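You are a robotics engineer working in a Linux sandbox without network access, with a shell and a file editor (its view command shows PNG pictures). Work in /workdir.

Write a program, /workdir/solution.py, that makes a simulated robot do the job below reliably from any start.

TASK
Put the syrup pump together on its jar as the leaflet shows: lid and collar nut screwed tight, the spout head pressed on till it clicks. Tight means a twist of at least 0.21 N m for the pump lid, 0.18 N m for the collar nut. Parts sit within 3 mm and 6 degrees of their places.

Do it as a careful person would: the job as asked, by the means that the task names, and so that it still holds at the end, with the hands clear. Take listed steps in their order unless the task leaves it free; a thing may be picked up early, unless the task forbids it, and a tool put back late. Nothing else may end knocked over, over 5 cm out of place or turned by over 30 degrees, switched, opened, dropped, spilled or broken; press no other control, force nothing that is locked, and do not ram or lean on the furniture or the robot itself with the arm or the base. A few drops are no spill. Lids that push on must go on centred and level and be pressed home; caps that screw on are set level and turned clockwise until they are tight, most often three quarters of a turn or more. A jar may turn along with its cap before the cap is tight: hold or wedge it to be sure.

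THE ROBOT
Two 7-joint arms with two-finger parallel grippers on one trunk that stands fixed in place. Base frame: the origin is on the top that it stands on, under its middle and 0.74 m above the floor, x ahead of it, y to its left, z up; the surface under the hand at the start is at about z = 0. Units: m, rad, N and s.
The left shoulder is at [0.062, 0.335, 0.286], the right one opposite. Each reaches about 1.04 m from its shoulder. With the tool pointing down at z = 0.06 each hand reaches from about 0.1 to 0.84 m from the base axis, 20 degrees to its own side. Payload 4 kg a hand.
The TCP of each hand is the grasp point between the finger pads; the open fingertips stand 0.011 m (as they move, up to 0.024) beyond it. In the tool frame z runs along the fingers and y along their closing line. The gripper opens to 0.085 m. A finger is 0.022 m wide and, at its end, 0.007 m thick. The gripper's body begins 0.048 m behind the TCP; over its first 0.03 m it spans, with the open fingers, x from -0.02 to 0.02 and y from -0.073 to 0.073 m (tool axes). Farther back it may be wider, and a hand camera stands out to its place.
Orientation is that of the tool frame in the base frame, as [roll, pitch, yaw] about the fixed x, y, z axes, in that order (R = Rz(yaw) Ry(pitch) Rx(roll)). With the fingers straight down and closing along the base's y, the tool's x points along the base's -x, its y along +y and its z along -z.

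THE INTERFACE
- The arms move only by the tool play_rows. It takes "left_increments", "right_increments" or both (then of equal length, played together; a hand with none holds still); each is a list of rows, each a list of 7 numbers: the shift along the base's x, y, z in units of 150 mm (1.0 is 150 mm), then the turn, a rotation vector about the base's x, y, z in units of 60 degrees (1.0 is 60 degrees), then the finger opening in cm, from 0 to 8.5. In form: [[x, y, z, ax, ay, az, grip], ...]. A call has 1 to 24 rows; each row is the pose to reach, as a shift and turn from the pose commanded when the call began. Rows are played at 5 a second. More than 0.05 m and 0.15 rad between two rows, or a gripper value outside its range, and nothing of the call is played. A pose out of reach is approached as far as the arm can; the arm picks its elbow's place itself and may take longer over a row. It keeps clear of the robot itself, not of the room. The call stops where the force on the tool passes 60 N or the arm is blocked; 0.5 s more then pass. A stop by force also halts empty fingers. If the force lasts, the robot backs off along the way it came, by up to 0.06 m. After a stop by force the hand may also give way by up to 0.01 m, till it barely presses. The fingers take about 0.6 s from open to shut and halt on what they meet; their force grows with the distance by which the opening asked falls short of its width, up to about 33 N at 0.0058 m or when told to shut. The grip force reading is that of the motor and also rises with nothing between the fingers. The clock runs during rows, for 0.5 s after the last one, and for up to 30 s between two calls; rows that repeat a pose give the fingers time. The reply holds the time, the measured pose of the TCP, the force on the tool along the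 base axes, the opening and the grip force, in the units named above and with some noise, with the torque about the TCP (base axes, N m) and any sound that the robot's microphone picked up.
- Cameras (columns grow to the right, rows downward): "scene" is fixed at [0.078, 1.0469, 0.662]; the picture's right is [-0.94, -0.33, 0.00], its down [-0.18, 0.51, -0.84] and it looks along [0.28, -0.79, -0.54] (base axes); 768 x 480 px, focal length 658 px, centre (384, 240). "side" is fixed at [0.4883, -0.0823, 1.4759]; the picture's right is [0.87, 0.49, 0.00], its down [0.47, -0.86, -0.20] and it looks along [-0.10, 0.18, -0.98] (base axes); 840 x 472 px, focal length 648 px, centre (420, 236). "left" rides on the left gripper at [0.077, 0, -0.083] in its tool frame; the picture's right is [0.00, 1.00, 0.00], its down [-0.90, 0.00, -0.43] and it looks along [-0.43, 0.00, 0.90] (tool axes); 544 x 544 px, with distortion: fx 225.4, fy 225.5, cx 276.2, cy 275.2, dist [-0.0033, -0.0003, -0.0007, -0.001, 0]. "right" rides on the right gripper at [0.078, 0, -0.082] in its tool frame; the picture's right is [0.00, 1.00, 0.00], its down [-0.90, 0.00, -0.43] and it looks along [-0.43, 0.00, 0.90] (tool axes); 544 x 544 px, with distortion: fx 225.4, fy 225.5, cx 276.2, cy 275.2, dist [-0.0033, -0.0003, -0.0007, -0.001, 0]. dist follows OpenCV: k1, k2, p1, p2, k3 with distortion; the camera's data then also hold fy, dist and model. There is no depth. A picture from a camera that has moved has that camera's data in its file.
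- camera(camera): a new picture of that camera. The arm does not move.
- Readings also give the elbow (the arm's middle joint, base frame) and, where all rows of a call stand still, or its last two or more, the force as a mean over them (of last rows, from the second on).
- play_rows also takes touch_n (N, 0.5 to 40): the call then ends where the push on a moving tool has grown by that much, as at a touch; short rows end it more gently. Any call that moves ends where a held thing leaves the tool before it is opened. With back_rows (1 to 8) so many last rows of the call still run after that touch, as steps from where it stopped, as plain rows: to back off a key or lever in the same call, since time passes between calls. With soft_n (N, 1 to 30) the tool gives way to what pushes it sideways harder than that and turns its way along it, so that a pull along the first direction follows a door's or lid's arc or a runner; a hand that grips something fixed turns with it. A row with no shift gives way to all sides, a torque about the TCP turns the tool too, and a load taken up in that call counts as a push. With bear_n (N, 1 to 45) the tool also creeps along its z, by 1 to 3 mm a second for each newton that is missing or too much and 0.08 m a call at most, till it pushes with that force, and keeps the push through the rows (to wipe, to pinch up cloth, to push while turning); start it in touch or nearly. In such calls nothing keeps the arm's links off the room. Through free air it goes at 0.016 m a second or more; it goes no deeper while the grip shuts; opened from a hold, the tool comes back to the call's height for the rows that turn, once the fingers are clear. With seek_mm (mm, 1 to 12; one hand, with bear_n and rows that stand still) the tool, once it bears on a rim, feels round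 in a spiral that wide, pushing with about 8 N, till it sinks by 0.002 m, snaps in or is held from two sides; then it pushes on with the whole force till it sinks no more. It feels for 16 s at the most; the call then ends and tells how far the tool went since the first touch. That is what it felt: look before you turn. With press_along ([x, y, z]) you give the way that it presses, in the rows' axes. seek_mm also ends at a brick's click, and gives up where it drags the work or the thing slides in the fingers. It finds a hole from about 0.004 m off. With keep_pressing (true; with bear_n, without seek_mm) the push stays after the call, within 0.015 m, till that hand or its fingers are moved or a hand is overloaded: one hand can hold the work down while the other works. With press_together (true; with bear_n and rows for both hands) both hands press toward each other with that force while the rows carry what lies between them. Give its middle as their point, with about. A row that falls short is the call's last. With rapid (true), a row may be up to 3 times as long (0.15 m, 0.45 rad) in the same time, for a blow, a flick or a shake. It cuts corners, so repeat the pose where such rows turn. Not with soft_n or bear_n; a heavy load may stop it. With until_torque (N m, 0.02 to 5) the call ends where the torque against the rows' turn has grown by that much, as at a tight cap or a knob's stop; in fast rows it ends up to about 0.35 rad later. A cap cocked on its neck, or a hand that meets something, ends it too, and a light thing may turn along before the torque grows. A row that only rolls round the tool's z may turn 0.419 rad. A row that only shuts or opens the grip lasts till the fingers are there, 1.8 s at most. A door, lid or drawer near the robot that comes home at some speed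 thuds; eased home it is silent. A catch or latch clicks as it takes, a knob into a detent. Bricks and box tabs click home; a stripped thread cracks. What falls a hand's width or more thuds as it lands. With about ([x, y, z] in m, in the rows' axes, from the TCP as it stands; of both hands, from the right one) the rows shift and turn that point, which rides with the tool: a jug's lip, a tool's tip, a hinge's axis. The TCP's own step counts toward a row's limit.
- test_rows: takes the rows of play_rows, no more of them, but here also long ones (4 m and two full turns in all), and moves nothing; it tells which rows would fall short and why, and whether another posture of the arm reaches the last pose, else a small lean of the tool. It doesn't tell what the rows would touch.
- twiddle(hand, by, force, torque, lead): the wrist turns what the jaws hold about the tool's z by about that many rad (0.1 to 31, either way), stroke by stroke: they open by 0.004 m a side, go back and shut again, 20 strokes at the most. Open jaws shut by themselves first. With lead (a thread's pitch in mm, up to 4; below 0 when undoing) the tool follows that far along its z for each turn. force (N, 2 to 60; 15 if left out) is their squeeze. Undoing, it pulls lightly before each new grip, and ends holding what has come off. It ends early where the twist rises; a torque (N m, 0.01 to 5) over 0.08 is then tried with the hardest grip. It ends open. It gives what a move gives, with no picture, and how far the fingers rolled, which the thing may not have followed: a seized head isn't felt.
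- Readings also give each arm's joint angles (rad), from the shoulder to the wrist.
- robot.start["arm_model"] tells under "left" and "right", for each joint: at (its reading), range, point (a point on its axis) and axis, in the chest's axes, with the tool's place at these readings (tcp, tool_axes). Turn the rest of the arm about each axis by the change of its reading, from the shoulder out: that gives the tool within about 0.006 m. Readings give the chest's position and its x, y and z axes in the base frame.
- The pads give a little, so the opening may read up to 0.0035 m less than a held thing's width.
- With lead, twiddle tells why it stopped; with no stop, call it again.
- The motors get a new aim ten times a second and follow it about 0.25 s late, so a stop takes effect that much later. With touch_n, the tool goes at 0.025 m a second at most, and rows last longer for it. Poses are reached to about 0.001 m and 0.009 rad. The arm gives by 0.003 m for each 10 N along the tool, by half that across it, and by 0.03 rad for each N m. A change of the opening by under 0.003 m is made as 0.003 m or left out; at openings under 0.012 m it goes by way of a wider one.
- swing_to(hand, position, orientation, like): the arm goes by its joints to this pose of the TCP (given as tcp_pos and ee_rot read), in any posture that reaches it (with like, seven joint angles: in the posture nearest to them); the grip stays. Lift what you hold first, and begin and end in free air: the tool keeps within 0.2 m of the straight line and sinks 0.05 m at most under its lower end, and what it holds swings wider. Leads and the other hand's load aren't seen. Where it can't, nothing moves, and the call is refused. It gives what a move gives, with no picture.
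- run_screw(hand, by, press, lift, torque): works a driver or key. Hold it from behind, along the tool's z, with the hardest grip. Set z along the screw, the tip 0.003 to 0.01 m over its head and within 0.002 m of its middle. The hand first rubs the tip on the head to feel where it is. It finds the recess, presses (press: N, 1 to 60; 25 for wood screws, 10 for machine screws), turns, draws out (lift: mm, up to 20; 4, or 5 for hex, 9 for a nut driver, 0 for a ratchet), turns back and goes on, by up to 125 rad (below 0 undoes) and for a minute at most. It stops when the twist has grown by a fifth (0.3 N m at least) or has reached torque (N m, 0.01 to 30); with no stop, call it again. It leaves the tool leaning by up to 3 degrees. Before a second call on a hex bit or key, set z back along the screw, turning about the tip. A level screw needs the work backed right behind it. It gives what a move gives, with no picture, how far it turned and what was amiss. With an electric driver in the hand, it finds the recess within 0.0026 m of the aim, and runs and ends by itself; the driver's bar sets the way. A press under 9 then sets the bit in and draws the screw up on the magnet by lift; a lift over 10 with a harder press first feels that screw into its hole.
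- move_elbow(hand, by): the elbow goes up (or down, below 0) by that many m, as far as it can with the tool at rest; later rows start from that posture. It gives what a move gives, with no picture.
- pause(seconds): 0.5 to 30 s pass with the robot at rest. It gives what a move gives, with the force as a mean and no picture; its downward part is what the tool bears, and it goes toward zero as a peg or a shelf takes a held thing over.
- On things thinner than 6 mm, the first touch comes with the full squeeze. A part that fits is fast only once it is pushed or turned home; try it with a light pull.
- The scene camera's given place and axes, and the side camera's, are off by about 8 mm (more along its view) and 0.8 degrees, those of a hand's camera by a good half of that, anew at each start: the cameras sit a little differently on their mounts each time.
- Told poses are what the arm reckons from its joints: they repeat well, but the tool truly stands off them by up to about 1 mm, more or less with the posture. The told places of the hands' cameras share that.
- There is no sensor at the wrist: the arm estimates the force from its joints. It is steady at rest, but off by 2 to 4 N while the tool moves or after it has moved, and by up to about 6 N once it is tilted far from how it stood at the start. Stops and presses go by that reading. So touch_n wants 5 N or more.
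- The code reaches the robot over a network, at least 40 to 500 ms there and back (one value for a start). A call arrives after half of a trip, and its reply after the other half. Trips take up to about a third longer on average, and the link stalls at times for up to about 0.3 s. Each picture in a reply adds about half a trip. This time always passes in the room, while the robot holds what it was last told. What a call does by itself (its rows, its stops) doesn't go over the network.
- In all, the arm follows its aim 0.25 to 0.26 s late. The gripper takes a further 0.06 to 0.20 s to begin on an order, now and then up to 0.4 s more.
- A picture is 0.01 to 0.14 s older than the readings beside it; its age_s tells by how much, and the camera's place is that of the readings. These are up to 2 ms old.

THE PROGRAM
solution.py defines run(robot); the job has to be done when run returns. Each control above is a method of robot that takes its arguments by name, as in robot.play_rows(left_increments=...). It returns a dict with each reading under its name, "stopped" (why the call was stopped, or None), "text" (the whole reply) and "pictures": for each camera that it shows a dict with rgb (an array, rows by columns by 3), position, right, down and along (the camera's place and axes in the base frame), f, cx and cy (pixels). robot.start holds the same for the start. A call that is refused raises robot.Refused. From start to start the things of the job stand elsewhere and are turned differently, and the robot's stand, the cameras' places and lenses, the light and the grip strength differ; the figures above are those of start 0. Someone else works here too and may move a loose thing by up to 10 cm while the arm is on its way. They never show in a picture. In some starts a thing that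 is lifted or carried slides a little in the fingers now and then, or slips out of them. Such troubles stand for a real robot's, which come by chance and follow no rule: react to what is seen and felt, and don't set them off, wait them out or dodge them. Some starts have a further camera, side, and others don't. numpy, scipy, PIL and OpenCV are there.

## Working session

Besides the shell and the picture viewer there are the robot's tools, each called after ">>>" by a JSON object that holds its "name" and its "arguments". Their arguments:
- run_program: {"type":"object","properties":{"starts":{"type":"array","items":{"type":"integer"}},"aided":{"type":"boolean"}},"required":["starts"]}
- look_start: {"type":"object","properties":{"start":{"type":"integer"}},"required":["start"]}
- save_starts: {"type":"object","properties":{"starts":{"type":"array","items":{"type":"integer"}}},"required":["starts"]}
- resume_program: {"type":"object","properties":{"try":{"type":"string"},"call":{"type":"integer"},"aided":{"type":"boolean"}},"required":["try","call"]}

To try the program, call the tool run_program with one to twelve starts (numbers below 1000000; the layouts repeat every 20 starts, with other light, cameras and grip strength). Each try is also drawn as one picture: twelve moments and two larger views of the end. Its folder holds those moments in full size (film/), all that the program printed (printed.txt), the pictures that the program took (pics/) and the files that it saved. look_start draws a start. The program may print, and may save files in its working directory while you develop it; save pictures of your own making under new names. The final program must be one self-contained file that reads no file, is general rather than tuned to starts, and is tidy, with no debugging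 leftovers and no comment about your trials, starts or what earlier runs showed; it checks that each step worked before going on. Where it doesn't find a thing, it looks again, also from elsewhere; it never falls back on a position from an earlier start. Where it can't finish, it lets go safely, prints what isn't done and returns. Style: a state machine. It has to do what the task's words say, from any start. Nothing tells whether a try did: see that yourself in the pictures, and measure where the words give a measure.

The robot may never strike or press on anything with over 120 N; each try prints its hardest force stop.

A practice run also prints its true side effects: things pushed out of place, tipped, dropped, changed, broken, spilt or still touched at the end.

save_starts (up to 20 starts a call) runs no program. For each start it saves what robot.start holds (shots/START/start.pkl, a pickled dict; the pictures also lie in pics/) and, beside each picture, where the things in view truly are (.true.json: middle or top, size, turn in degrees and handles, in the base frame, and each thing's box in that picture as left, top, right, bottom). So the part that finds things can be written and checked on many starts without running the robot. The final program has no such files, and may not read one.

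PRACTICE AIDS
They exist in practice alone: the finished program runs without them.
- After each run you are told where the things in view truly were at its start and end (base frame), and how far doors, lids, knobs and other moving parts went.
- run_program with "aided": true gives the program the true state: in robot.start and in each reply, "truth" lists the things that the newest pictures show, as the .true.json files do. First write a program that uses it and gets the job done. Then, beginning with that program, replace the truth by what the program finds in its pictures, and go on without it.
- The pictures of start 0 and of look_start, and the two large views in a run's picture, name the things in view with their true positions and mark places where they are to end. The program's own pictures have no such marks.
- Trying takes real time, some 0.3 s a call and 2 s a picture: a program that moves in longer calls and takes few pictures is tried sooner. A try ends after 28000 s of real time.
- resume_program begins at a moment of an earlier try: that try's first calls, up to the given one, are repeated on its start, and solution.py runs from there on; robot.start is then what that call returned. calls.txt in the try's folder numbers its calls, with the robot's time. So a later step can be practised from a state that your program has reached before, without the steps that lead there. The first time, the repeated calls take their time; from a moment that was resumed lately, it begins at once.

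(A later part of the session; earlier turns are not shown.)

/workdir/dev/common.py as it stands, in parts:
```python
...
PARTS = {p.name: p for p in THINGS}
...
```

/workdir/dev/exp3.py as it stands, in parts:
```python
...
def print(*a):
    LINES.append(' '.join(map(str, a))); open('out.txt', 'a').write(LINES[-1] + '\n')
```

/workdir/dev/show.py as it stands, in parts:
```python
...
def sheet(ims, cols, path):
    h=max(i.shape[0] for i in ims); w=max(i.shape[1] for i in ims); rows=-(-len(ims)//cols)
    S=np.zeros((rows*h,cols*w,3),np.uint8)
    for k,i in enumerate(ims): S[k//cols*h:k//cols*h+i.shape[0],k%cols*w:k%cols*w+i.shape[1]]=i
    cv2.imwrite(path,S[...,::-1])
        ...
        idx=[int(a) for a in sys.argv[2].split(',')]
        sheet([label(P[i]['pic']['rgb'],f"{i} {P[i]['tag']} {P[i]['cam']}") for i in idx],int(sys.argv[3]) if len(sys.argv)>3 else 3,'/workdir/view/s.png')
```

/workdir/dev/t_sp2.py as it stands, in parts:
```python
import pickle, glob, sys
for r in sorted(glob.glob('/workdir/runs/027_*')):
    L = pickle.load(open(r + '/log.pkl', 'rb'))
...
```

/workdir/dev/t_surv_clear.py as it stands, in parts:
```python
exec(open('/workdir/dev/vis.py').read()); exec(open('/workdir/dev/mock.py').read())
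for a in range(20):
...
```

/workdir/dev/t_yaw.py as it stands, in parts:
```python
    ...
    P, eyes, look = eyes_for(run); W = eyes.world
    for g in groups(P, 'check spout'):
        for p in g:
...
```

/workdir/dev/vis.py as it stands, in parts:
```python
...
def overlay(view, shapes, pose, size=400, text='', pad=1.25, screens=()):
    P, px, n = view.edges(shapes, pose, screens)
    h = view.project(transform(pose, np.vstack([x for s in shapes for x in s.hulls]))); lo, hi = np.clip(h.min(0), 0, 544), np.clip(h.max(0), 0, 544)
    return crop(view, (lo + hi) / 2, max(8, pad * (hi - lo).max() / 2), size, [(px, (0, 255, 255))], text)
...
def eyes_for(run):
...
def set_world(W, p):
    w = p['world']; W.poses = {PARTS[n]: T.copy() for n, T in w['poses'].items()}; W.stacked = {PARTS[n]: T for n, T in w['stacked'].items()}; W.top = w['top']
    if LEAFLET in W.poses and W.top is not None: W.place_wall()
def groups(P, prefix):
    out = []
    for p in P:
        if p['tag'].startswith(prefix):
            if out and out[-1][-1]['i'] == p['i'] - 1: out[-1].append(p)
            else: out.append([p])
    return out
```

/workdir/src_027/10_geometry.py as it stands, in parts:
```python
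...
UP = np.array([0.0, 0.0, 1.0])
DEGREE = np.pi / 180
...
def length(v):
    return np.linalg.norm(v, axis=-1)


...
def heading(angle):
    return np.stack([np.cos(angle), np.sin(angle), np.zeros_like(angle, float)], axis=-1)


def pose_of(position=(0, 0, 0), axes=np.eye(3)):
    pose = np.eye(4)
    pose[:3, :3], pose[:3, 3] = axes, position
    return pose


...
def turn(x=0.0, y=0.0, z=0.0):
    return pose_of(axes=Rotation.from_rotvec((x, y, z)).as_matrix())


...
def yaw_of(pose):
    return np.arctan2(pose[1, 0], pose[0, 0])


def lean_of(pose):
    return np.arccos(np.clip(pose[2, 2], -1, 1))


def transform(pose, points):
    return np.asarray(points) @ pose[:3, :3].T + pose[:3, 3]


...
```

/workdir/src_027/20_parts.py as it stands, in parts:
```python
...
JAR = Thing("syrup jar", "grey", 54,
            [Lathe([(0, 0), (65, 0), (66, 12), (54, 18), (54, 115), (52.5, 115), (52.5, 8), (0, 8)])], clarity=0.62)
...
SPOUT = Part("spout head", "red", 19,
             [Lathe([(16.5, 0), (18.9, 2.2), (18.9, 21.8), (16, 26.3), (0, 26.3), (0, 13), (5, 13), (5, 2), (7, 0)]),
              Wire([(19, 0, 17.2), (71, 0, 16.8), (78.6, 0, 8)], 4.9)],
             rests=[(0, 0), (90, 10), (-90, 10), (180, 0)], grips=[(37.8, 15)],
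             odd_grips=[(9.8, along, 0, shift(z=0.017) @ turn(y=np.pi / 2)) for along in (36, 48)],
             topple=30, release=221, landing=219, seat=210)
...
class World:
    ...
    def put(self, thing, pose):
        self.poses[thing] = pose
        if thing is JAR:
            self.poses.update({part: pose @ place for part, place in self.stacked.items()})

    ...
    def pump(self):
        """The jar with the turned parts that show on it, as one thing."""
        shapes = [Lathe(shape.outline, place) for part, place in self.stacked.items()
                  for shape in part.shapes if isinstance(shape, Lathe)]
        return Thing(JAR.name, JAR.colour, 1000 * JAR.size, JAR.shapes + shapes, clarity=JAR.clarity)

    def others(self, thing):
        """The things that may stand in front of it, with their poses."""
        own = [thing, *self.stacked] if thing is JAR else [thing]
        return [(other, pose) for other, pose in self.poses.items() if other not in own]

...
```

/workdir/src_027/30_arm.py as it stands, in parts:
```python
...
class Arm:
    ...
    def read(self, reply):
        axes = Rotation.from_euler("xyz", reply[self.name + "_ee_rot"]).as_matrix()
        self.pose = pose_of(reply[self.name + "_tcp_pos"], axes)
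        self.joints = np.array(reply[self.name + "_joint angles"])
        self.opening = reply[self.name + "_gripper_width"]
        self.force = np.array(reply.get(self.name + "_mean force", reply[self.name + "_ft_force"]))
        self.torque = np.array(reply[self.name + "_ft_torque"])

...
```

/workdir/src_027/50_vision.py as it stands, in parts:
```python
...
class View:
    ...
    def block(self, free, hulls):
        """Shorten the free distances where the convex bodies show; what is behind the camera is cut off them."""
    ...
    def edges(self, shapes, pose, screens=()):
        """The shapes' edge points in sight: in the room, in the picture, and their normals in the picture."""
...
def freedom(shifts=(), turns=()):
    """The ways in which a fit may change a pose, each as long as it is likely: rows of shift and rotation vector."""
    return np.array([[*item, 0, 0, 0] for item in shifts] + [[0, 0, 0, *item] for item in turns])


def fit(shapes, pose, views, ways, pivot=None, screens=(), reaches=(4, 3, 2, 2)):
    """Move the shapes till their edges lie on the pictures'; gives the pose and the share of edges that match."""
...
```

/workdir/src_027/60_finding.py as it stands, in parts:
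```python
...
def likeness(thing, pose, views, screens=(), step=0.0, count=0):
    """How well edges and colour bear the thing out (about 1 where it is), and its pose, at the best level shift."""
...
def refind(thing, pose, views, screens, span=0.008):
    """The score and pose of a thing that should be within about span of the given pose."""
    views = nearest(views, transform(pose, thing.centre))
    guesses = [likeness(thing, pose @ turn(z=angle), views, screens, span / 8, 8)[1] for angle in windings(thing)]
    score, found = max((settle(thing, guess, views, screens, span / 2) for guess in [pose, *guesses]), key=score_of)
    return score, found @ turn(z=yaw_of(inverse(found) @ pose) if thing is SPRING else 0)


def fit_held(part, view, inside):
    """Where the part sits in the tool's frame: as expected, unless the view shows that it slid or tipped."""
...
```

```bash
cd /workdir && export OMP_NUM_THREADS=1 && cat src/50_vision.py && cat > dev/t_152.py <<'E'
exec(open('/workdir/dev/vis.py').read())
P, eyes, look = eyes_for('027_start152'); W = eyes.world
ims = []
for g in groups(P, 'check spout'):
    views = []
    for p in g:
        set_world(W, p); v = look(p); views.append(v)
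        sc, pose = eyes.refind(JAR, views); m = W.pump()
        match = fit(m.shapes, pose, [v], freedom(0.0003 * np.eye(3)), None, W.others(JAR), (2,))[1]
        own = eyes.refind(JAR, [v])
        print(p['i'], p['cam'], f'{sc:.2f} match {match:.2f}', pose[:3, 3] * 1000, 'alone', f'{own[0]:.2f}', own[1][:3, 3] * 1000, len(v.edges(m.shapes, pose, W.others(JAR))[0]))
        ims.append(overlay(v, m.shapes, pose, 420, f'{p["i"]} {match:.2f}', screens=W.others(JAR)))
sheet(ims, 4, '/workdir/view/s.png')
E
python3 dev/t_152.py; grep -n "def sheet" -A8 dev/show.py
```

```text
# ----------------------------------------------------------------------------
# Vision: pictures of the hand cameras, and fitting the shapes' edges to them
# ----------------------------------------------------------------------------

SAMPLE_PIXELS, NEAR = 2.5, 0.01

# Each colour as ranges of blue against red, of green and of lightness, all counted from the wood of the top.
COLOURS = {"grey": [(0.1, 0.8), (-0.23, 0.14), (-9, 9)], "white": [(0.1, 0.8), (-0.23, 0.14), (-0.35, 9)],
           "black": [(-0.2, 0.8), (-0.23, 0.14), (-9, -0.3)], "blue": [(0.65, 9), (-0.4, 0.1), (-9, 9)],
           "green": [(0.2, 1.2), (0.17, 9), (-9, 9)], "yellow": [(-9, -0.1), (0.08, 9), (-9, 9)],
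           "red": [(-9, -0.1), (-9, -0.17), (-9, 9)], "wood": [(-0.35, 0.28), (-0.2, 0.2), (-9, 9)]}

# Straight edges on one side of the open gripper, in the tool frame (mm); they show where the camera sits.
GRIPPER_EDGES = np.array([
    [(-11.15, 42.83, 4.72), (-11.11, 42.78, -24.91)], [(6.44, 41.85, 8.24), (-4.94, 42.76, 10.28)],
    [(10.73, 47.81, 7.09), (10.69, 42.67, 6.99)], [(7.03, 56.0, -8.29), (7.12, 56.0, -21.68)],
    [(16.9, 29.47, -50.05), (16.95, 20.81, -60.17)], [(17.2, 37.85, -58.52), (17.28, 28.26, -69.77)],
    [(9.99, 14.89, -49.3), (10.13, 8.21, -49.37)], [(9.98, 6.66, -49.63), (10.05, 0.97, -51.19)],
    [(12.64, 73.04, -44.02), (12.74, 71.23, -57.38)], [(-12.07, 61.77, -44.81), (-12.01, 59.25, -63.78)],
    [(6.89, 66.18, -33.71), (6.99, 61.11, -31.96)]])


def gripper_hulls(opening):
    """Convex bodies, in the tool frame, that cover the gripper as its own camera sees it."""
    half, tip = 500 * opening, 1000 * tip_depth(opening)
    pad = [(11, y, z) for y in (half, half + 7) for z in (tip - 3, tip - 38)] + [(7, half, tip), (7, half + 7, tip)]
    finger = [(7, y, z) for y in (half + 3, half + 14) for z in (tip - 6, tip - 50)]
    links = [(17, half + 1, tip - 43), (17, half + 9, tip - 39), (13, half + 27, tip - 45), (13, half + 32, tip - 50),
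             (13, 72, -90), (17, 6.5, -77), (-17, 6.5, -77)]
    palm = [(10, 0, -49), (10, 17, -49), (18, 22, -60), (30, 30, -85), (30, 0, -85)]
    return [np.vstack([body, np.multiply(body, (-1, 1, 1))]) * (1, side, 1) / 1000
            for body in (pad, finger, links, palm) for side in (1, -1)]


def camera_pose(picture):
    axes = np.column_stack([picture[axis] for axis in ("right", "down", "along")])
    return pose_of(picture["position"], Rotation.from_matrix(axes).as_matrix())


class View:
    """A picture with its camera's pose and lens. free tells for each pixel how far off the robot gets in the way."""

    def __init__(self, picture, pose):
        self.pose, self.eye = pose, pose[:3, 3]
        self.focal = np.array([picture["f"], picture.get("fy", picture["f"])])
        self.centre = np.array([picture["cx"], picture["cy"]])
        self.distortion = picture.get("dist", [0] * 5)
        self.tones = cv2.GaussianBlur(np.asarray(picture["rgb"], np.float32), (0, 0), 0.6)
        self.free = np.pad(np.full(np.subtract(self.tones.shape[:2], 6), np.inf, np.float32), 3)
        self.wood, self.maps = np.zeros(3), {}

    def shades(self):
        """For each pixel how blue against red, how green and how light it is."""
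        return np.log(self.tones + 8) @ np.array([(-1, -0.5, 1 / 3), (0, 1, 1 / 3), (1, -0.5, 1 / 3)], np.float32)

    def tint(self, colour):
        """For each pixel how far it has that colour, from 0 to 1."""
        if colour not in self.maps:
            low, high = np.transpose(COLOURS[colour])
            shades = self.shades() - self.wood
            within = np.clip(np.minimum(shades - low, high - shades) / (0.18, 0.1, 0.35), 0, 1)
            self.maps[colour] = within.prod(axis=2).astype(np.float32)
        return self.maps[colour]

    def grain(self, blur):
        """For each pixel the way that edges run there, as a vector of twice their angle; faint ones keep it short."""
        if blur not in self.maps:
            across, down = (cv2.Scharr(self.tones, cv2.CV_32F, *order, scale=1 / 32) for order in ((1, 0), (0, 1)))
            tensor = np.stack([across ** 2 - down ** 2, 2 * across * down, across ** 2 + down ** 2], axis=2).sum(axis=3)
            tensor = cv2.GaussianBlur(tensor, (0, 0), blur)
            self.maps[blur] = (tensor[..., :2] / (tensor[..., 2:] + 80 / blur)).astype(np.float16)
        return self.maps[blur]

    def block(self, free, hulls):
        """Shorten the free distances where the convex bodies show; what is behind the camera is cut off them."""
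        layer = np.full_like(free, np.inf)
        for distance, hull in sorted(((length(hull - self.eye).min(), hull) for hull in hulls), key=score_of)[::-1]:
            depth = (hull - self.eye) @ self.pose[:3, 2] - NEAR
            front = depth > 0
            if front.any():
                share = depth[front, None] / (depth[front, None] - depth[~front])
                cuts = hull[front, None] + share[..., None] * (hull[~front] - hull[front, None])
                pixels = self.project(np.vstack([hull[front], cuts.reshape(-1, 3)]))
                corners = cv2.convexHull(np.clip(pixels, -3e4, 3e4).round().astype(np.int32))
                cv2.fillConvexPoly(layer, corners, float(distance))
                cv2.polylines(layer, [corners], True, float(distance), 2)
        return np.minimum(free, layer, out=free)

    def project(self, points):
        local = (points - self.eye) @ self.pose[:3, :3]
        x, y = np.moveaxis(local[..., :2] / np.maximum(local[..., 2:], 0.003), -1, 0)
        k1, k2, p1, p2, k3 = self.distortion
        r2 = x * x + y * y
        near = r2 < 5
        swell = 1 + near * (r2 * (k1 + r2 * (k2 + r2 * k3)) + 2 * p1 * y + 2 * p2 * x)
        return np.stack([x * swell + near * p2 * r2, y * swell + near * p1 * r2], axis=-1) * self.focal + self.centre

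    def edges(self, shapes, pose, screens=()):
        """The shapes' edge points in sight: in the room, in the picture, and their normals in the picture."""
        eye = transform(inverse(pose), self.eye)
        spacing = SAMPLE_PIXELS * length(eye - shapes[0].skin.mean(axis=0)) / self.focal[0]
        points, tangents = joined([shape.edges(eye, spacing) for shape in shapes])
        for shape in shapes:
            seen = ~shape.hides(points, eye)
            points, tangents = points[seen], tangents[seen]
        points, tangents = transform(pose, points), tangents @ pose[:3, :3].T
        pixels = self.project(points)
        along = unit(self.project(points + 1e-4 * tangents) - pixels)
        seen = self.sees(points, screens)
        return points[seen], pixels[seen], along[seen, ::-1] * (1, -1)

    def sees(self, points, screens=()):
        """Which points are in the picture and hidden neither by the robot nor by the screens: (thing, pose) pairs."""
        rays, distances = unit(points - self.eye), length(points - self.eye)
        seen = (look_up(self.free, self.project(points)) > distances) & (rays @ self.pose[:3, 2] * distances > NEAR)
        for thing, pose in screens:
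            passing = length(np.cross(rays, transform(pose, thing.centre) - self.eye))
            near = np.flatnonzero(seen & (passing < thing.reach))
            for shape in thing.shapes if len(near) else ():
                seen[near] &= ~shape.hides(transform(inverse(pose), points[near]), transform(inverse(pose), self.eye))
        return seen

    def nearest_edges(self, pixels, normals, reach):
        """How far along each normal the picture has its likeliest edge, and how much that edge counts."""
        offsets = np.arange(-2 * reach - 2, 2 * reach + 3) / 2
        across = np.array([-1, 0, 1])[:, None, None] * normals[:, ::-1] * (1, -1)
        spots = ((pixels + across)[:, :, None] + offsets[:, None] * normals[:, None]).astype(np.float32)
        strips = cv2.remap(self.tones, spots.reshape(-1, len(offsets), 2), None, cv2.INTER_CUBIC)
        strips = strips.reshape(3, len(pixels), -1, 3)
        profile = strips.mean(axis=0)
        slope = length(profile[:, 2:] - profile[:, :-2])
        askew = length(strips[2] - strips[0])[:, 2:-2] / 2
        before, here, after = slope[:, :-2], slope[:, 1:-1], slope[:, 2:]
        worth = (here >= before) * (here > after) * here ** 2 / (here ** 2 + (2 * askew) ** 2 + 10 ** 2)
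        best = np.arange(len(pixels)), np.argmax(worth * np.sqrt(here) * np.exp(-(offsets[2:-2] / reach) ** 2), axis=1)
        peak = (after - before)[best] / np.maximum(2 * here - before - after, 1e-6)[best] / 4
        return offsets[2:-2][best[1]] + np.clip(peak, -0.25, 0.25), worth[best]

    def sensitivity(self, points, normals):
        """Pixels that edge points move along their normals for each metre along the base axes."""
        moves = self.project(points + 1e-5 * np.eye(3)[:, None]) - self.project(points)
        return np.sum(moves * normals, axis=2).T / 1e-5


def look_up(image, pixels):
    columns, rows = np.moveaxis(np.clip(np.rint(pixels), 0, np.subtract(image.shape[1::-1], 1)).astype(int), -1, 0)
    return image[rows, columns]


def freedom(shifts=(), turns=()):
    """The ways in which a fit may change a pose, each as long as it is likely: rows of shift and rotation vector."""
    return np.array([[*item, 0, 0, 0] for item in shifts] + [[0, 0, 0, *item] for item in turns])


def fit(shapes, pose, views, ways, pivot=None, screens=(), reaches=(4, 3, 2, 2)):
    """Move the shapes till their edges lie on the pictures'; gives the pose and the share of edges that match."""
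    pivot = transform(pose, shapes[0].skin.mean(axis=0)) if pivot is None else pivot
    amounts, now, match = np.zeros(len(ways)), pose, 0.0
    for reach in reaches:
        pieces = []
        for view in views:
            points, pixels, normals = view.edges(shapes, now, screens)
            if len(points):
                pull = view.sensitivity(points, normals)
                slopes = np.hstack([pull, np.cross(points - pivot, pull)]) @ ways.T
                pieces.append((slopes, *view.nearest_edges(pixels, normals, reach)))
        if not pieces:
            return pose, 0.0
        slopes, offsets, worth = joined(pieces)
        step = np.zeros(len(ways))
        for tolerance in reach * np.array([0.6, 0.4, 0.3, 0.25, 0.25]):
            weights = worth / (1 + ((offsets - slopes @ step) / tolerance) ** 2) ** 2
            weighed = slopes.T * weights
            step = np.linalg.solve(weighed @ slopes + np.eye(len(ways)), weighed @ offsets - amounts)
        amounts += step
        offset, rotation = np.split(amounts @ ways, 2)
        now = pose_of(pivot + offset) @ turn(*rotation) @ pose_of(-pivot) @ pose
        match = np.sum(worth * np.exp(-((offsets - slopes @ step) / 0.8) ** 2)) / (len(worth) + 10)
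    return now, match


def find_mount(pictures, told):
    """Where the camera truly sits on the tool, from pictures of the open gripper; and how well they match."""
    views = [View(picture, told) for picture in pictures]
    shapes = [Lines(np.vstack([GRIPPER_EDGES, GRIPPER_EDGES * (1, -1, 1)]))]
    ways, pivot = freedom(0.005 * np.eye(3), 0.008 * np.eye(3)), told[:3, 3]
    guesses = [fit(shapes, pose_of(0.007 * np.subtract(offset, 1)), views[:2], ways, pivot, reaches=(20, 14, 9, 5, 3))
               for offset in np.ndindex(3, 3, 3)]
    pose, match = fit(shapes, max(guesses, key=lambda item: item[1])[0], views, ways, pivot, reaches=(3, 2, 2))
    return inverse(pose) @ told, match
118 left 1.06 match 0.50 [ 446.05 -120.97   -0.14] alone 1.06 [ 446.05 -120.97   -0.14] 354
119 left 0.92 match 0.17 [ 446.18 -120.88   -0.1 ] alone 0.93 [ 448.51 -119.51    0.09] 163
132 left 1.17 match 0.50 [ 447.26 -120.15   -0.08] alone 1.17 [ 447.26 -120.15   -0.08] 353
133 left 1.09 match 0.39 [ 447.33 -120.15   -0.17] alone 0.92 [ 448.16 -119.26    0.1 ] 163
134 left 1.00 match 0.23 [ 447.36 -120.22   -0.17] alone 1.15 [ 448.27 -122.15    0.02] 333
147 left 1.16 match 0.49 [ 447.4  -120.28   -0.08] alone 1.16 [ 447.4  -120.28   -0.08] 350
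148 left 1.08 match 0.38 [ 447.55 -120.29   -0.12] alone 0.92 [ 448.48 -119.4     0.1 ] 163
10:def sheet(ims, cols, path):
11-    h=max(i.shape[0] for i in ims); w=max(i.shape[1] for i in ims); rows=-(-len(ims)//cols)
12-    S=np.zeros((rows*h,cols*w,3),np.uint8)
13-    for k,i in enumerate(ims): S[k//cols*h:k//cols*h+i.shape[0],k%cols*w:k%cols*w+i.shape[1]]=i
14-    cv2.imwrite(path,S[...,::-1])
15-def label(im,t):
16-    im=np.ascontiguousarray(im).copy(); cv2.putText(im,t,(4,14),0,0.45,(0,0,0),3); cv2.putText(im,t,(4,14),0,0.45,(255,255,0),1); return im
17-if __name__=='__main__':
18-    P=pics(sys.argv[1])
```

View /workdir/view/s.png

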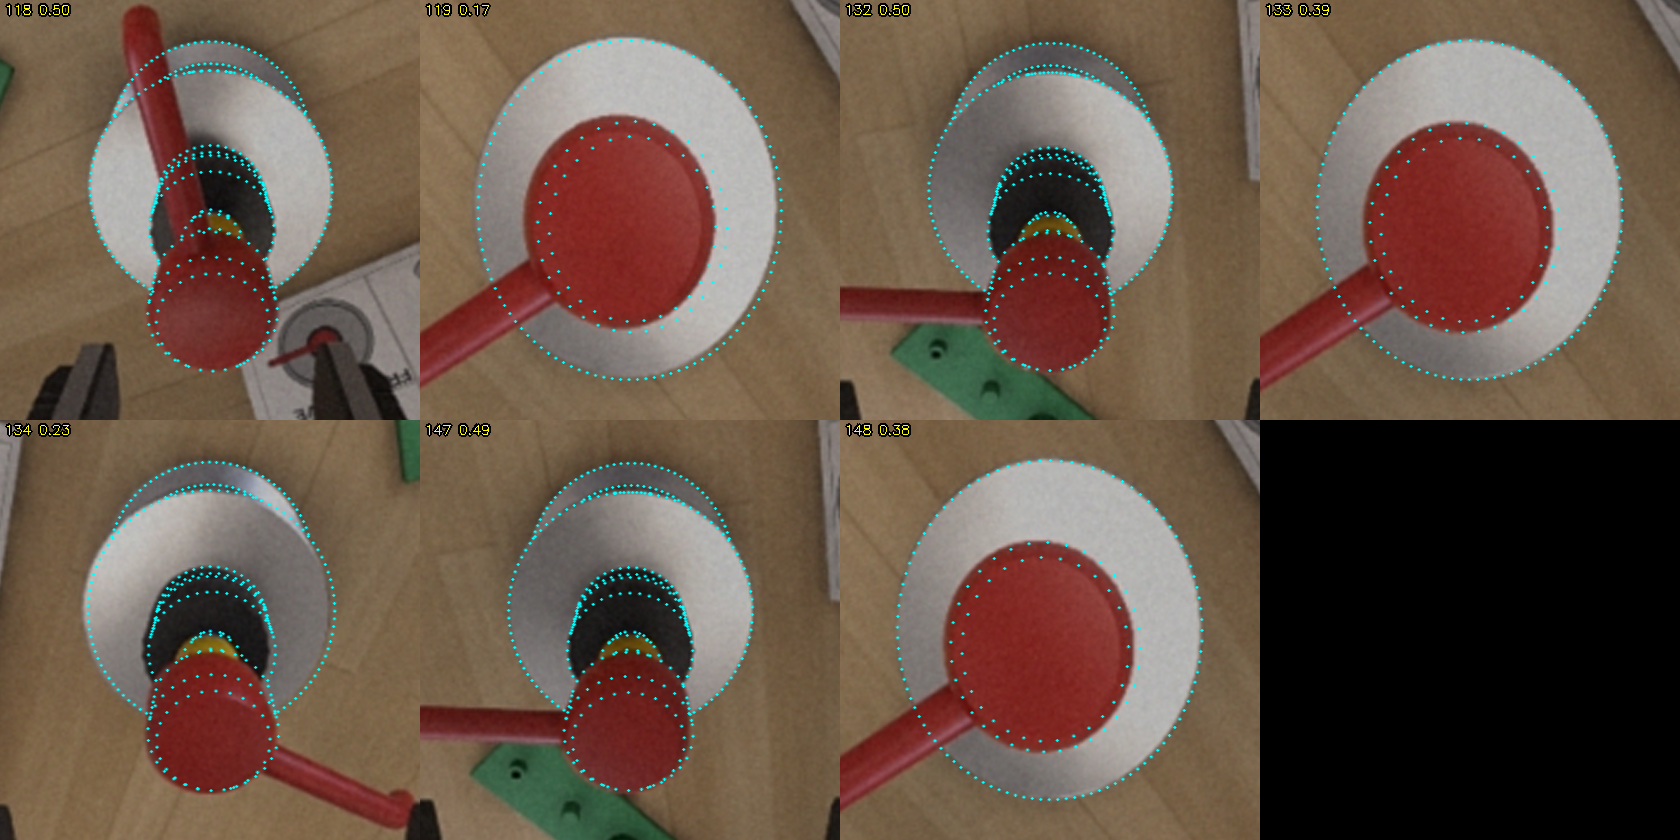

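```bash
cd /workdir && export OMP_NUM_THREADS=1 && cat > dev/t_there.py <<'E'
exec(open('/workdir/dev/vis.py').read())
rng = np.random.default_rng(int(sys.argv[1])); good, bad = [], []
runs = sorted(os.path.basename(d) for d in glob.glob('/workdir/runs/027_*'))[int(sys.argv[1])::2]
for run in runs:
    P, eyes, look = eyes_for(run); W = eyes.world
    for g in groups(P, 'check') + groups(P, 'align'):
        views = []
        for p in g:
            set_world(W, p)
            if JAR not in W.poses: continue
            v = look(p)
            if p['world']['inside'] is not None:
                part = PARTS[p['tag'].split(' ', 1)[1]]; v.block(v.free, [transform(v.tool @ p['world']['inside'], h) for h in part.hulls])
            views.append(v); m = W.pump(); true = W.poses[JAR].copy()
            def both(pose):
                sc = W.others(JAR)
                return [fit(m.shapes, pose, [v], freedom(s * np.eye(3)), None, sc, r)[1] for s, r in ((0.0003, (2,)), (0.001, (3, 2)))]
            if len(v.edges(m.shapes, true, W.others(JAR))[0]) < 60: continue
            good.append(both(eyes.refind(JAR, views)[1]))
            if min(good[-1]) < 0.33: print(run, p['i'], p['tag'], np.array(good[-1]))
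            if rng.random() < 0.5:
                W.put(JAR, pose_of(heading(rng.uniform(0, 7)) * rng.uniform(0.02, 0.1)) @ true)
                pose = eyes.refind(JAR, views)[1]
                if length((pose - true)[:2, 3]) > 0.005: bad.append(both(pose))
print('good', len(good), np.percentile(good, [0, 2, 10, 50], axis=0).T); print('bad', len(bad), np.percentile(bad, [50, 90, 98, 100], axis=0).T)
E
(python3 dev/t_there.py 0 > /tmp/a0.txt 2>&1 & python3 dev/t_there.py 1 > /tmp/a1.txt 2>&1; wait); cat /tmp/a0.txt /tmp/a1.txt
```

```text
027_start152 119 check spout head [0.17 0.46]
027_start152 134 check spout head [0.23 0.47]
027_start155 37 check_bore valve ball [0.27 0.61]
good 133 [[0.17 0.34 0.46 0.54]
 [0.41 0.43 0.47 0.55]]
bad 64 [[0.06 0.1  0.12 0.12]
 [0.06 0.1  0.12 0.12]]
good 136 [[0.35 0.4  0.46 0.56]
 [0.36 0.41 0.47 0.56]]
bad 74 [[0.06 0.1  0.16 0.26]
 [0.06 0.1  0.16 0.27]]
```

```bash
cd /workdir && export OMP_NUM_THREADS=1 && cat > dev/t_tip.py <<'E'
exec(open('/workdir/dev/vis.py').read())
ims = []
for run in sorted(os.path.basename(d) for d in glob.glob('/workdir/runs/02[67]_*')):
    P, eyes, look = eyes_for(run); W = eyes.world
    for p in P:
        if p['tag'] == 'align spout head' and p['w'] > 0.03 and p['world']['inside'] is not None:
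            v = look(p); inside = p['world']['inside']; t = p['T'].get('spout head')
            x, y, z = v.tool[:3, :3].T; expected, pivot = v.tool @ inside, transform(v.tool, (0, 0, 0.012))
            out = []
            for drop in (0, 0.003, 0.006):
              for tip in (0, 0.06, -0.06, 0.12, -0.12, 0.2, -0.2):
                for spin in (0, 0.06, -0.06):
                    ways = freedom([0.0007 * x, 0.0003 * y, 0.0007 * z, 0.003 * UP], [0.003 * x, 0.04 * y, 0.003 * z, 0.03 * expected[:3, 2]])
                    guess = pose_of(pivot - UP * drop) @ turn(*tip * y) @ pose_of(-pivot) @ expected @ turn(z=spin)
                    pose, match = fit(SPOUT.shapes, guess, [v], ways, pivot, (), (5, 4, 3, 2, 2))
                    out.append((match + 0.5 * likeness(SPOUT, pose, [v])[0], pose))
            out.sort(key=score_of, reverse=True)
            flat = max([s for s, q in out if lean_of(q) < 2 * DEGREE], default=0)
            now = v.tool @ fit_held(SPOUT, v, inside)
            print(run, p['i'], 'nozzle in tool', round(yaw_of(inside) / DEGREE), 'true tilt', t and t['tilt'], 'z', t and t['centre'][2], 'yaw', t and t['yaw'], '| best %.2f lean %.1f yaw %.1f z %.4f' % (out[0][0], lean_of(out[0][1]) / DEGREE, yaw_of(out[0][1]) / DEGREE, transform(out[0][1], (0.032, 0, 0.013))[2]), 'flat %.2f' % flat, '| now lean %.1f' % (lean_of(now) / DEGREE))
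            if t and t['tilt'] > 1: ims += [overlay(v, SPOUT.shapes, now, 400, f'{run[-3:]} now'), overlay(v, SPOUT.shapes, out[0][1], 400, f'{run[-3:]} best')]
sheet(ims, 4, '/workdir/view/s.png')
E
python3 dev/t_tip.py
```

```text
026_start134 72 nozzle in tool -134 true tilt 1 z 0.256 yaw 97.0 | best 0.94 lean 0.2 yaw 99.5 z 0.2562 flat 0.94 | now lean 0.3
026_start137 63 nozzle in tool -134 true tilt 0 z 0.255 yaw 174.0 | best 0.99 lean 0.2 yaw 174.0 z 0.2561 flat 0.99 | now lean 0.2
027_start148 93 nozzle in tool 135 true tilt 0 z 0.255 yaw -87.0 | best 0.91 lean 0.1 yaw -83.7 z 0.2559 flat 0.91 | now lean 0.1
027_start149 102 nozzle in tool 30 true tilt 0 z 0.256 yaw -91.0 | best 1.17 lean 0.8 yaw -91.4 z 0.2561 flat 1.17 | now lean 0.4
027_start151 86 nozzle in tool -164 true tilt 0 z 0.255 yaw -93.0 | best 1.05 lean 0.3 yaw -92.6 z 0.2559 flat 1.05 | now lean 0.2
027_start152 117 nozzle in tool -15 true tilt 5 z 0.253 yaw 79.0 | best 1.06 lean 5.1 yaw 79.8 z 0.2530 flat 1.00 | now lean 0.3
027_start153 80 nozzle in tool 45 true tilt 0 z 0.255 yaw 167.0 | best 1.13 lean 0.2 yaw 167.5 z 0.2559 flat 1.13 | now lean 0.2
027_start155 90 nozzle in tool 150 true tilt 9 z 0.252 yaw 112.0 | best 1.09 lean 9.1 yaw 112.3 z 0.2531 flat 0.90 | now lean 0.2
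027_start157 87 nozzle in tool -134 true tilt 0 z 0.255 yaw 172.0 | best 0.95 lean 0.2 yaw 171.2 z 0.2553 flat 0.95 | now lean 0.3
027_start160 77 nozzle in tool 0 true tilt 0 z 0.255 yaw -2.0 | best 1.00 lean 0.1 yaw -1.9 z 0.2551 flat 1.00 | now lean 0.2
027_start161 78 nozzle in tool 135 true tilt 4 z 0.258 yaw -116.0 | best 0.94 lean 2.1 yaw -116.9 z 0.2571 flat 0.93 | now lean 0.1
027_start162 84 nozzle in tool 31 true tilt 0 z 0.256 yaw -173.0 | best 1.10 lean 1.5 yaw -172.7 z 0.2580 flat 1.10 | now lean 0.2
027_start163 115 nozzle in tool -30 true tilt 3 z 0.255 yaw 10.0 | best 1.06 lean 2.3 yaw 10.0 z 0.2549 flat 1.06 | now lean 0.1
```

```bash
cd /workdir && export OMP_NUM_THREADS=1 && cat dev/resume.py dev/presets.py | cut -c1-200; head -c 300 dev/resume_data.py; echo; cat dev/t_att.py; cat dev/t_survey2.py; cat dev/ed.py; grep -n "spring" runs/027_start150/out.txt | head -70 | cut -c1-150
```

```text
# ---- practice: go on from a moment of an earlier try
class Shim:
    def __init__(s, robot):
        s.robot, s.Refused = robot, robot.Refused
        s.start = dict(robot.start); s.start.setdefault('arm_model', ARM_MODEL)
        row = [[0, 0, 0, 0, 0, 0, 8.5]] * 3
        s.start.update(robot.play_rows(left_increments=row, right_increments=row))
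        s.start['pictures'] = {n: robot.camera(camera=n)['pictures'][n] for n in ('left', 'right')}
    def __getattr__(s, name): return getattr(s.robot, name)
def run(robot):
    done, stop = PRESETS[min(PRESETS, key=lambda t: abs(t - robot.start['clock']))]
    job = dev_job(Shim(robot))
    for part in STEPS[:done]:
        job.done.append(part); job.driven.add(part); job.world.stacked[part] = shift(z=part.seat)
    choose = job.choose
    def limited(): return job.finish if len(job.done) >= stop else choose()
    limited.__name__ = 'choose'; job.choose = limited
    try: job.run()
    except Exception: print(traceback.format_exc()[-1500:])
    finally: job.spy.save()
PRESETS = {87: (0, 2), 107: (0, 2), 362: (4, 6)}

ARM_MODEL = {'left': {'at': [0.35622, 0.21066, 0.94457, 1.63363, -0.17139, 1.38457, -2.53247], 'range': [[-3.05433, 3.05433], [-2.19911, 2.19911], [-3.05433, 3.05433], [0.03491, 2.53073], [-3.05433, 3.05433], [-2.04204, 2.04204], [-3.05433, 3.05433]], 'point': [[0.06, 0.33, -0.1283], [0.0619, 0.335
exec(open('/workdir/dev/vis.py').read())
n=0; tm=Counter(); E={}
for run in sorted(os.path.basename(d) for a in sys.argv[2:] for d in glob.glob(f'/workdir/runs/{a}*'))[int(sys.argv[1])::2]:
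    P,eyes,look=eyes_for(run); W=eyes.world
    for G in groups(P,'approach'):
        p=G[0]; set_world(W,p); name=p['tag'].partition(' ')[2]; th=PARTS[name]
        if th in W.stacked or name not in p['T'] or th not in W.poses or W.poses[th][2,3]>0.1: continue
        t=p['T'][name]; V=[look(p)]; mid=lambda T: (transform(T,(0.032*(th is SPOUT),0,t['size'][2]/2))-t['centre'])*1000
        if length(mid(W.poses[th]))>15: continue
        n+=1; t0=time.time(); before=W.poses[th]; r=eyes.lies_otherwise(th,V); tm[name]=max(tm[name],round(time.time()-t0,1))
        if r: print(run,p['n'],name,'SWITCH truth',t['tilt'],'was',round(lean_of(before)/DEGREE),'now',round(lean_of(W.poses[th])/DEGREE),mid(W.poses[th])); continue
        for q in G[:2]:
            if q is not p: V.append(look(q))
            sc,T=eyes.refind(th,V); W.put(th,T)
            if not eyes.is_there(th,T,V): print(run,p['n'],name,'NOT THERE',mid(T))
        a=min(abs(lean_of(T)/DEGREE-t['tilt']),abs(180-lean_of(T)/DEGREE-t['tilt']))*(th is not BALL); E.setdefault(name,[]).append(np.r_[np.abs(mid(T)),a])
        if length(mid(T))>2.5 or a>2.5: print(run,p['n'],name,'truth',t['tilt'],'fit',round(lean_of(T)/DEGREE,1),mid(T))
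print(n,dict(tm)); [print(k,np.mean(v,0)) for k,v in E.items()]
exec(open('/workdir/dev/vis.py').read())
runs = sorted(os.path.basename(d) for a in sys.argv[2:] for d in glob.glob(f'/workdir/runs/{a}*'))
for run in runs[int(sys.argv[1])::2]:
    P,eyes,look=eyes_for(run); d0=eyes.finds; seen={}
    def finds(th,V):
        for L in d0(th,V): seen.setdefault(th,[]).append(max([eyes.discount(th,f,0.06)[0] for f in L],default=0)); yield L
    eyes.finds=finds
    for gi,S in enumerate(groups(P,'survey')[:int(os.environ.get('NS',6))]):
        V=[look(p) for p in S]; TT={}; seen.clear()
        for p in S: TT.update(p['T'])
        W=eyes.world
        if gi: set_world(W,S[0])
        t0=time.time(); eyes.update(V); out=[]
        for th in THINGS:
            if th in W.stacked: continue
            sc=max(seen.get(th,[0])); nm=th.name.split()[-1][:4]
            if th not in W.poses:
                out.append(f'{nm} {sc:.2f} MISSING'+('(unseen)' if th.name not in TT else f"(hunch {min([1000*length(h-TT[th.name]['centre']) for h in eyes.hunches],default=-1):.0f})")); continue
            T=W.poses[th]; e=np.zeros(4)
            if th.name in TT:
                U=true_pose(dict(T=TT),th.name); e=error(th,T,U)
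                if TT[th.name]['tilt'] and th is not BALL: e[:3]=1000*(transform(T,UP*th.height/2)-transform(U,UP*th.height/2)); e[3]=min(abs(lean_of(T)/DEGREE-TT[th.name]['tilt']),abs(180-lean_of(T)/DEGREE-TT[th.name]['tilt']))
            if th is RACK or th is JAR or th is BALL: e[3]=0
            if length(e[:3])>4+8*(th is LEAFLET) or e[3]>7: out.append(f"{nm} {sc:.2f} BAD{e.round()} lean {lean_of(T)/DEGREE:.0f}")
            elif sc<0.8: out.append(f'{nm} {sc:.2f}')
        print(run[4:],gi,round(time.time()-t0),' '.join(out),flush=True)
def sub(path, old, new):
    path='/workdir/'+path; s=open(path).read(); assert s.count(old)==1, (path, old[:60], s.count(old)); open(path,'w').write(s.replace(old,new))
def block(path, start, end, new):
    path='/workdir/'+path; s=open(path).read(); a=s.index(start); b=s.index(end,a) if end else len(s); open(path,'w').write(s[:a]+new+s[b:])
14:       pump spring [178.9 113.8  -0.4] err [-1.1 -1.2 -0.9] 0.0deg
112:#152 t=305 choose pump spring
113:      plan left pump spring cost 1.75 tilt 15 to lean 0 w 0.0202 final True cpu 1.7
114:#152 t=305 approach pump spring
115:      refind pump spring 1.13 err [ 0.5  1.3 -0.8] 0.0deg
116:      refind pump spring 1.16 err [ 0.4  1.1 -0.8] 0.0deg
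117:#158 t=317 grip pump spring
119:#161 t=322 lift pump spring
120:#162 t=323 align pump spring
121:      PRACTICE DROP pump spring row 5/7 at [354.9 219.9 224.6]
123:#164 t=328 recover pump spring
124:#167 t=332 check pump spring
125:#167 t=332 check_bore pump spring
130:check: the pump spring is not in the barrel
131:#172 t=338 survey pump spring
143:       pump spring MISSING no truth
145:#200 t=398 choose pump spring
146:      plan left pump spring cost 1.75 tilt 15 to lean 0 w 0.0202 final True cpu 0.0
147:#200 t=398 search pump spring
159:       pump spring MISSING no truth
172:       pump spring MISSING no truth
174:#247 t=519 choose pump spring
175:      plan left pump spring cost 1.75 tilt 15 to lean 0 w 0.0202 final True cpu 0.0
176:#247 t=519 search pump spring
188:       pump spring [273.  173.4   7.4] err [6.7 1.8 3.5] 163.8deg
190:#250 t=536 choose pump spring
191:      plan left pump spring cost 6.97 tilt 75 to lean 0 w 0.0202 final True cpu 1.3
192:#250 t=536 approach pump spring
193:      refind pump spring 0.70 err [ 0.8 -2.5  3.4] 162.8deg
194:#254 t=545 choose pump spring
195:      plan left pump spring cost 5.22 tilt 60 to lean 0 w 0.0202 final True cpu 1.1
196:#254 t=545 approach pump spring
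197:      refind pump spring 0.66 err [ 3.9 -1.2  0.9] 160.2deg
198:#257 t=550 choose pump spring
199:      plan left pump spring cost 5.41 tilt 60 to lean 0 w 0.0202 final True cpu 1.1
200:#257 t=550 approach pump spring
201:      refind pump spring 0.67 err [ 4.5 -0.7  0. ] 159.9deg
202:      refind pump spring 0.67 err [ 4.5 -0.7  0. ] 159.9deg
203:      refind pump spring 0.69 err [ 2.8 -2.5 -0.9] 159.7deg
204:#263 t=558 choose pump spring
205:      plan left pump spring cost 5.29 tilt 60 to lean 0 w 0.0202 final True cpu 1.2
206:#263 t=558 approach pump spring
207:      refind pump spring 0.63 err [ 2.2 -2.5 -1.1] 160.4deg
208:      refind pump spring 0.70 err [ 5.2 -0.9 -1.5] 160.7deg
209:#269 t=568 choose pump spring
210:      plan left pump spring cost 6.76 tilt 75 to lean 0 w 0.0202 final True cpu 1.4
211:#269 t=568 approach pump spring
212:      refind pump spring 0.66 err [ 2.4 -0.3 -2.3] 158.6deg
213:      refind pump spring 0.65 err [ 2.2 -1.3 -0.7] 156.3deg
214:#275 t=576 choose pump spring
215:      plan left pump spring cost 5.34 tilt 60 to lean 0 w 0.0202 final True cpu 1.1
216:#275 t=576 approach pump spring
217:      refind pump spring 0.62 err [ 4.5  0.4 -1.3] 157.9deg
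218:      refind pump spring 0.66 err [ 4.7 -1.7 -2.1] 158.6deg
219:#281 t=585 choose pump spring
220:      plan left pump spring cost 6.00 tilt 60 to lean 0 w 0.0202 final True cpu 0.8
221:#281 t=585 approach pump spring
222:      refind pump spring 0.62 err [ 5.8  0.9 -1.2] 159.5deg
223:      refind pump spring 0.65 err [ 4.1 -0.7 -2.1] 159.0deg
224:#288 t=594 choose pump spring
225:      plan left pump spring cost 6.04 tilt 60 to lean 0 w 0.0202 final True cpu 0.8
226:#288 t=594 approach pump spring
227:      refind pump spring 0.63 err [ 6.2 -1.3 -2.2] 160.8deg
228:      refind pump spring 0.66 err [ 6.5  0.6 -1.8] 160.5deg
229:#294 t=602 choose pump spring
230:      plan left pump spring cost 7.42 tilt 75 to lean 0 w 0.0202 final True cpu 1.2
231:#294 t=602 approach pump spring
232:      refind pump spring 0.62 err [ 5.5 -1.9 -3.2] 161.9deg
233:      refind pump spring 0.62 err [ 3.5  1.2 -2.9] 159.7deg
234:#300 t=611 choose pump spring
```

```bash
cd /workdir && cat src/70_holds.py
```

```text
# ----------------------------------------------------------------------------
# Choosing how to take a part and where to put it. A hold is a pose of the tool in the part's frame;
# its spin is the turn about the part's axis that makes no difference to a round part.
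# ----------------------------------------------------------------------------

PLAY, AWKWARD = 0.010, 6.5
BACK_OFF = shift(z=-0.05)
SPINS = np.arange(24) * np.pi / 12
LEVEL_SPINS = np.add.outer((0, np.pi), 0.15 * np.arange(-3, 4)).ravel()
TILTS = np.arange(-11, 13) * np.pi / 12
# Where on the pads the part's axis is pinched: how far in from the tips, how far aside, and what that costs.
PAD_SPOTS = [(0.011, 0, 0), (0.008, 0, 0.1), (0.005, 0, 0.3), (0.008, 0.005, 0.4), (0.008, -0.005, 0.4),
             (0.0045, 0.0055, 0.9), (0.0045, -0.0055, 0.9)]

Hold = namedtuple("Hold", "cost pose width spin")
Plan = namedtuple("Plan", "cost part arm hold target final")


def slant_of(tools):
    """How far the fingers point from straight down, and more where the camera hangs under them."""
    return np.arccos(np.clip(-tools[..., 2, 2], -1, 1)) + 0.4 * np.maximum(0, -tools[..., 2, 0])


def key_of(array):
    return tuple(array.round(4).ravel())


class Chooser:
    """Weighs holds, arms and places against each other."""

    def __init__(self, planner):
        self.planner, self.world, self.arms = planner, planner.world, planner.rig.arms
        self.shunned, self.staged = [], set()

    def holds(self, part, grips, tilts=TILTS):
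        """The holds by which the hand can take the part as it lies, the cheapest first."""
        pose, clearance, holds = self.world.poses[part], self.planner.hand_clearance, []
        for rank, grip in enumerate(grips):
            width, upward = grip.width, (pose @ grip.frame)[2, :3]
            spins = SPINS if abs(upward[2]) > 0.9 else np.arctan2(upward[1], upward[0]) + LEVEL_SPINS
            spun = np.array([grip.frame @ turn(z=spin) @ shift(y=grip.aside) for spin in spins])
            tilted = np.array([POINT_DOWN @ turn(y=tilt) for tilt in tilts])
            on_pads = np.array([shift(aside, 0, depth - tip_depth(width)) for depth, aside, _ in PAD_SPOTS])
            poses = (spun[:, None, None] @ tilted[:, None] @ on_pads).reshape(-1, 4, 4)
            spin, _, spot = np.unravel_index(np.arange(len(poses)), (len(spins), len(tilts), len(PAD_SPOTS)))
            tools = pose @ poses
            good = np.flatnonzero(tools[:, 2, 2] < -0.1)
            for opening, back in [(width + 0.003, 0), *[(width + PLAY, back) for back in (0, 0.012, 0.028, 0.05)]]:
                good = good[clearance(tools[good] @ shift(z=-back), opening, skip=[part] * (opening < 0.006)) > 0.0007]
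            good = good[clearance(shift(z=0.02) @ tools[good], width, skip=[part]) > 0.0007]
            room = clearance(tools[good], width + PLAY, skip=[part, *self.world.stacked], top=False)
            costs = (0.4 * rank + np.array(PAD_SPOTS)[spot[good], 2] + 80 * np.maximum(0, 0.012 - room)
                     + slant_of(tools[good]) ** 2 + 4 * np.abs(tools[good, 2, 1]) * (len(spins) < len(SPINS)))
            holds += [Hold(cost, poses[i], width, spins[spin[i]] * part.spins) for cost, i in zip(costs, good)]
        return sorted(holds, key=score_of)

    def room_to_let_go(self, part, places, hold):
        """For each pose of the part the clearance of the hand that sets it there and opens."""
        tools = places @ hold.pose
        return np.min([self.planner.hand_clearance(tools @ shift(z=-back), hold.width + wider, skip=[part])
                       for back, wider in ((0, 0), (0, PLAY), (0.03, PLAY))], axis=0)

    def takers(self, part, holds):
        """The best few (cost, arm, hold) for each arm, no two of them turned alike."""
        distinct = list({key_of(hold.pose[:3, :3]): hold for hold in reversed(holds)}.values())
        if not distinct:
            return
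        tools = self.world.poses[part] @ np.array([hold.pose for hold in distinct])
        for arm in self.arms:
            costs = (self.planner.ease(arm, tools @ BACK_OFF, tools) + [hold.cost for hold in distinct]
                     + 1.5 * length(tools[:, :3, 3] - arm.base))
            failures = np.zeros(len(tools))
            for tool in [tool for other, tool in self.shunned if other is arm]:
                offset, rotation = gap(np.tile(tool, (len(tools), 1, 1)), tools)
                failures += (length(offset) < 0.04) * (0.25 + 0.75 * np.exp(-length(rotation) ** 2 / 0.3))
            costs += np.where(failures < 1.4, 4 * failures, np.inf)
            yield from ((costs[i], arm, distinct[i]) for i in np.argsort(costs)[:12] if np.isfinite(costs[i]))

    def best_target(self, part, arm, hold, start, targets, rise):
        """The cost and pose of the best of the targets for a part in that hold, or None."""
        tools = targets @ hold.pose
        good = np.flatnonzero(tools[:, 2, 2] < 0.2)
        room = self.room_to_let_go(part, targets[good], hold)
        good = good[room > 0.0007]
        if not len(good):
            return None
        tools = tools[good]
        crowd = self.planner.hand_clearance(tools, hold.width + PLAY, skip=[part, JAR, *self.world.stacked], top=False)
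        joints = arm.postures(np.array([start, *tools]))[0][:, 0]
        journey = 0.3 * np.abs(joints[1:] - joints[0]).max(axis=1) + length(tools[:, :3, 3] - start[:3, 3])
        costs = (self.planner.ease(arm, shift(z=rise) @ tools, tools @ BACK_OFF, tools) + slant_of(tools) ** 2
                 + 40 * np.maximum(0, 0.04 - crowd) + journey + length(tools[:, :3, 3] - arm.base))
        return (costs.min(), targets[good[np.argmin(costs)]]) if np.isfinite(costs.min()) else None

    def transfer(self, part, holds, targets_for, rise, final):
        """The best plan to take the part by one of the holds to one of the targets for that hold, or None."""
        usable, verdicts = [], {}
        for hold in holds:
            kind = key_of(turn(z=-hold.spin) @ hold.pose)
            if kind not in verdicts:
                targets = targets_for(hold)[::5]
                targets = targets[(targets @ hold.pose)[:, 2, 2] < 0.2]
                verdicts[kind] = len(targets) and self.room_to_let_go(part, targets, hold).max() > 0.0007
            if verdicts[kind]:
                usable.append(hold)
        plans = []
        for cost, arm, hold in self.takers(part, usable):
            best = self.best_target(part, arm, hold, self.world.poses[part] @ hold.pose, targets_for(hold), rise)
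            if best:
                plans.append(Plan(cost + best[0], part, arm, hold, best[1], final))
        return min(plans, key=score_of, default=None)

    def seats(self, part):
        """The poses in which the part may be let go on the pump."""
        place = self.world.poses[JAR] @ shift(z=part.release)
        return np.array([place @ turn(z=spin) for spin in ([0.0] if part is SPOUT else SPINS)])

    def free_spots(self, part):
        """A few roomy spots on the top that both arms reach well."""
        spots = top_grid([(0.22, -0.28), (min(0.6, self.world.top[1, 0] - 0.15), 0.3)], 0.02).reshape(-1, 3)
        room = np.min([self.world.distance(spots + UP * height, [part], top=False) for height in (0.005, 0.04)], axis=0)
        merit = np.where(room > part.reach + 0.012, room - 0.1 * length(spots - (0.4, 0, 0)), -np.inf)
        for _ in range(3):
            if np.isfinite(merit.max()):
                yield spots[np.argmax(merit)]
                merit[length(spots - spots[np.argmax(merit)]) < 0.1] = -np.inf

    def resting_places(self, part):
        """For each way to set the part down, the best first, a function that gives the poses for it in a given hold.

        Where the hand cannot set it flat, it is let go with a lean, and drops the rest of the way.
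        """
        spots = [pose_of(spot) @ turn(z=yaw) for spot in self.free_spots(part) for yaw in SPINS[::2]]
        spots = np.reshape(spots, (-1, 4, 4))
        for rest in [rest for rest in part.rests if rest[2, 2] > -0.7]:
            sides = [rest] if rest[2, 2] > 0.99 else [rest, rest @ turn(z=np.pi)]
            for lean in part.topple * np.array([0, 0.5, 0.75, 1]):
                axes = heading(SPINS[::3] if lean else SPINS[:1])
                attitudes = [turn(*lean * axis) @ side for side in sides for axis in axes]
                places = np.concatenate([spots @ part.resting(attitude, np.zeros(3)) for attitude in attitudes])
                yield lambda hold, places=places: places @ turn(z=-hold.spin)

    def staging(self, part):
        """A plan to set the part down in the open, from where it is easier to take; or None."""
        holds = self.holds(part, part.grips + part.odd_grips)
        plans = (self.transfer(part, holds, places, 0.05, False) for places in self.resting_places(part))
        return next(filter(None, plans), None)

    def to_build(self, part):
        """A plan that builds the part in; else one that moves it, or a neighbour in its way, into the open."""
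        seats, steepest = self.seats(part), {SPOUT: 0.3, LID: 0.55, NUT: 0.55, RING: 0.55}.get(part, 1.7)
        plan = self.transfer(part, self.holds(part, part.grips, TILTS[np.abs(TILTS) < steepest]), lambda hold: seats,
                             self.world.pump().height + 0.03 - part.release, True)
        if plan and plan.cost > AWKWARD and part not in self.staged:
            staging = self.staging(part)
            plan = staging if staging and staging.cost < plan.cost - 2.5 else plan
        centre = transform(self.world.poses[part], part.centre)
        gaps = {other: length(transform(pose, other.cloud) - centre).min() for other, pose in self.world.poses.items()
                if other in STEPS and other not in (part, *self.world.stacked)}
        for other in [part, *sorted((other for other in gaps if gaps[other] < 0.09), key=gaps.get)]:
            plan = plan or self.staging(other)
        if plan and not plan.final:
            self.staged.add(plan.part)
        return plan

    def to_drive(self, part):
        """A plan to take a part that sits on the pump from straight above, to screw or press it home; or None."""
        seat = self.world.poses[JAR] @ shift(z=part.seat)
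        grips = [grip for grip in part.grips if grip.width == part.grips[0].width]
        holds = [hold for hold in self.holds(part, grips, [0.0])
                 if length(hold.pose[:2, 3]) < 0.001 and self.room_to_let_go(part, seat[None], hold)[0] > 0.0015]
        plans = [Plan(cost, part, arm, hold, None, True) for cost, arm, hold in self.takers(part, holds)]
        return min(plans, key=score_of, default=None)

    def to_set_down(self, plan, inside):
        """The plan changed to set the held part down in the open, or None."""
        hold = plan.hold._replace(pose=inverse(inside))
        for places in self.resting_places(plan.part):
            best = self.best_target(plan.part, plan.arm, hold, plan.arm.aim, places(hold), 0.05)
            if best:
                return plan._replace(target=best[1], final=False)
        return None
```

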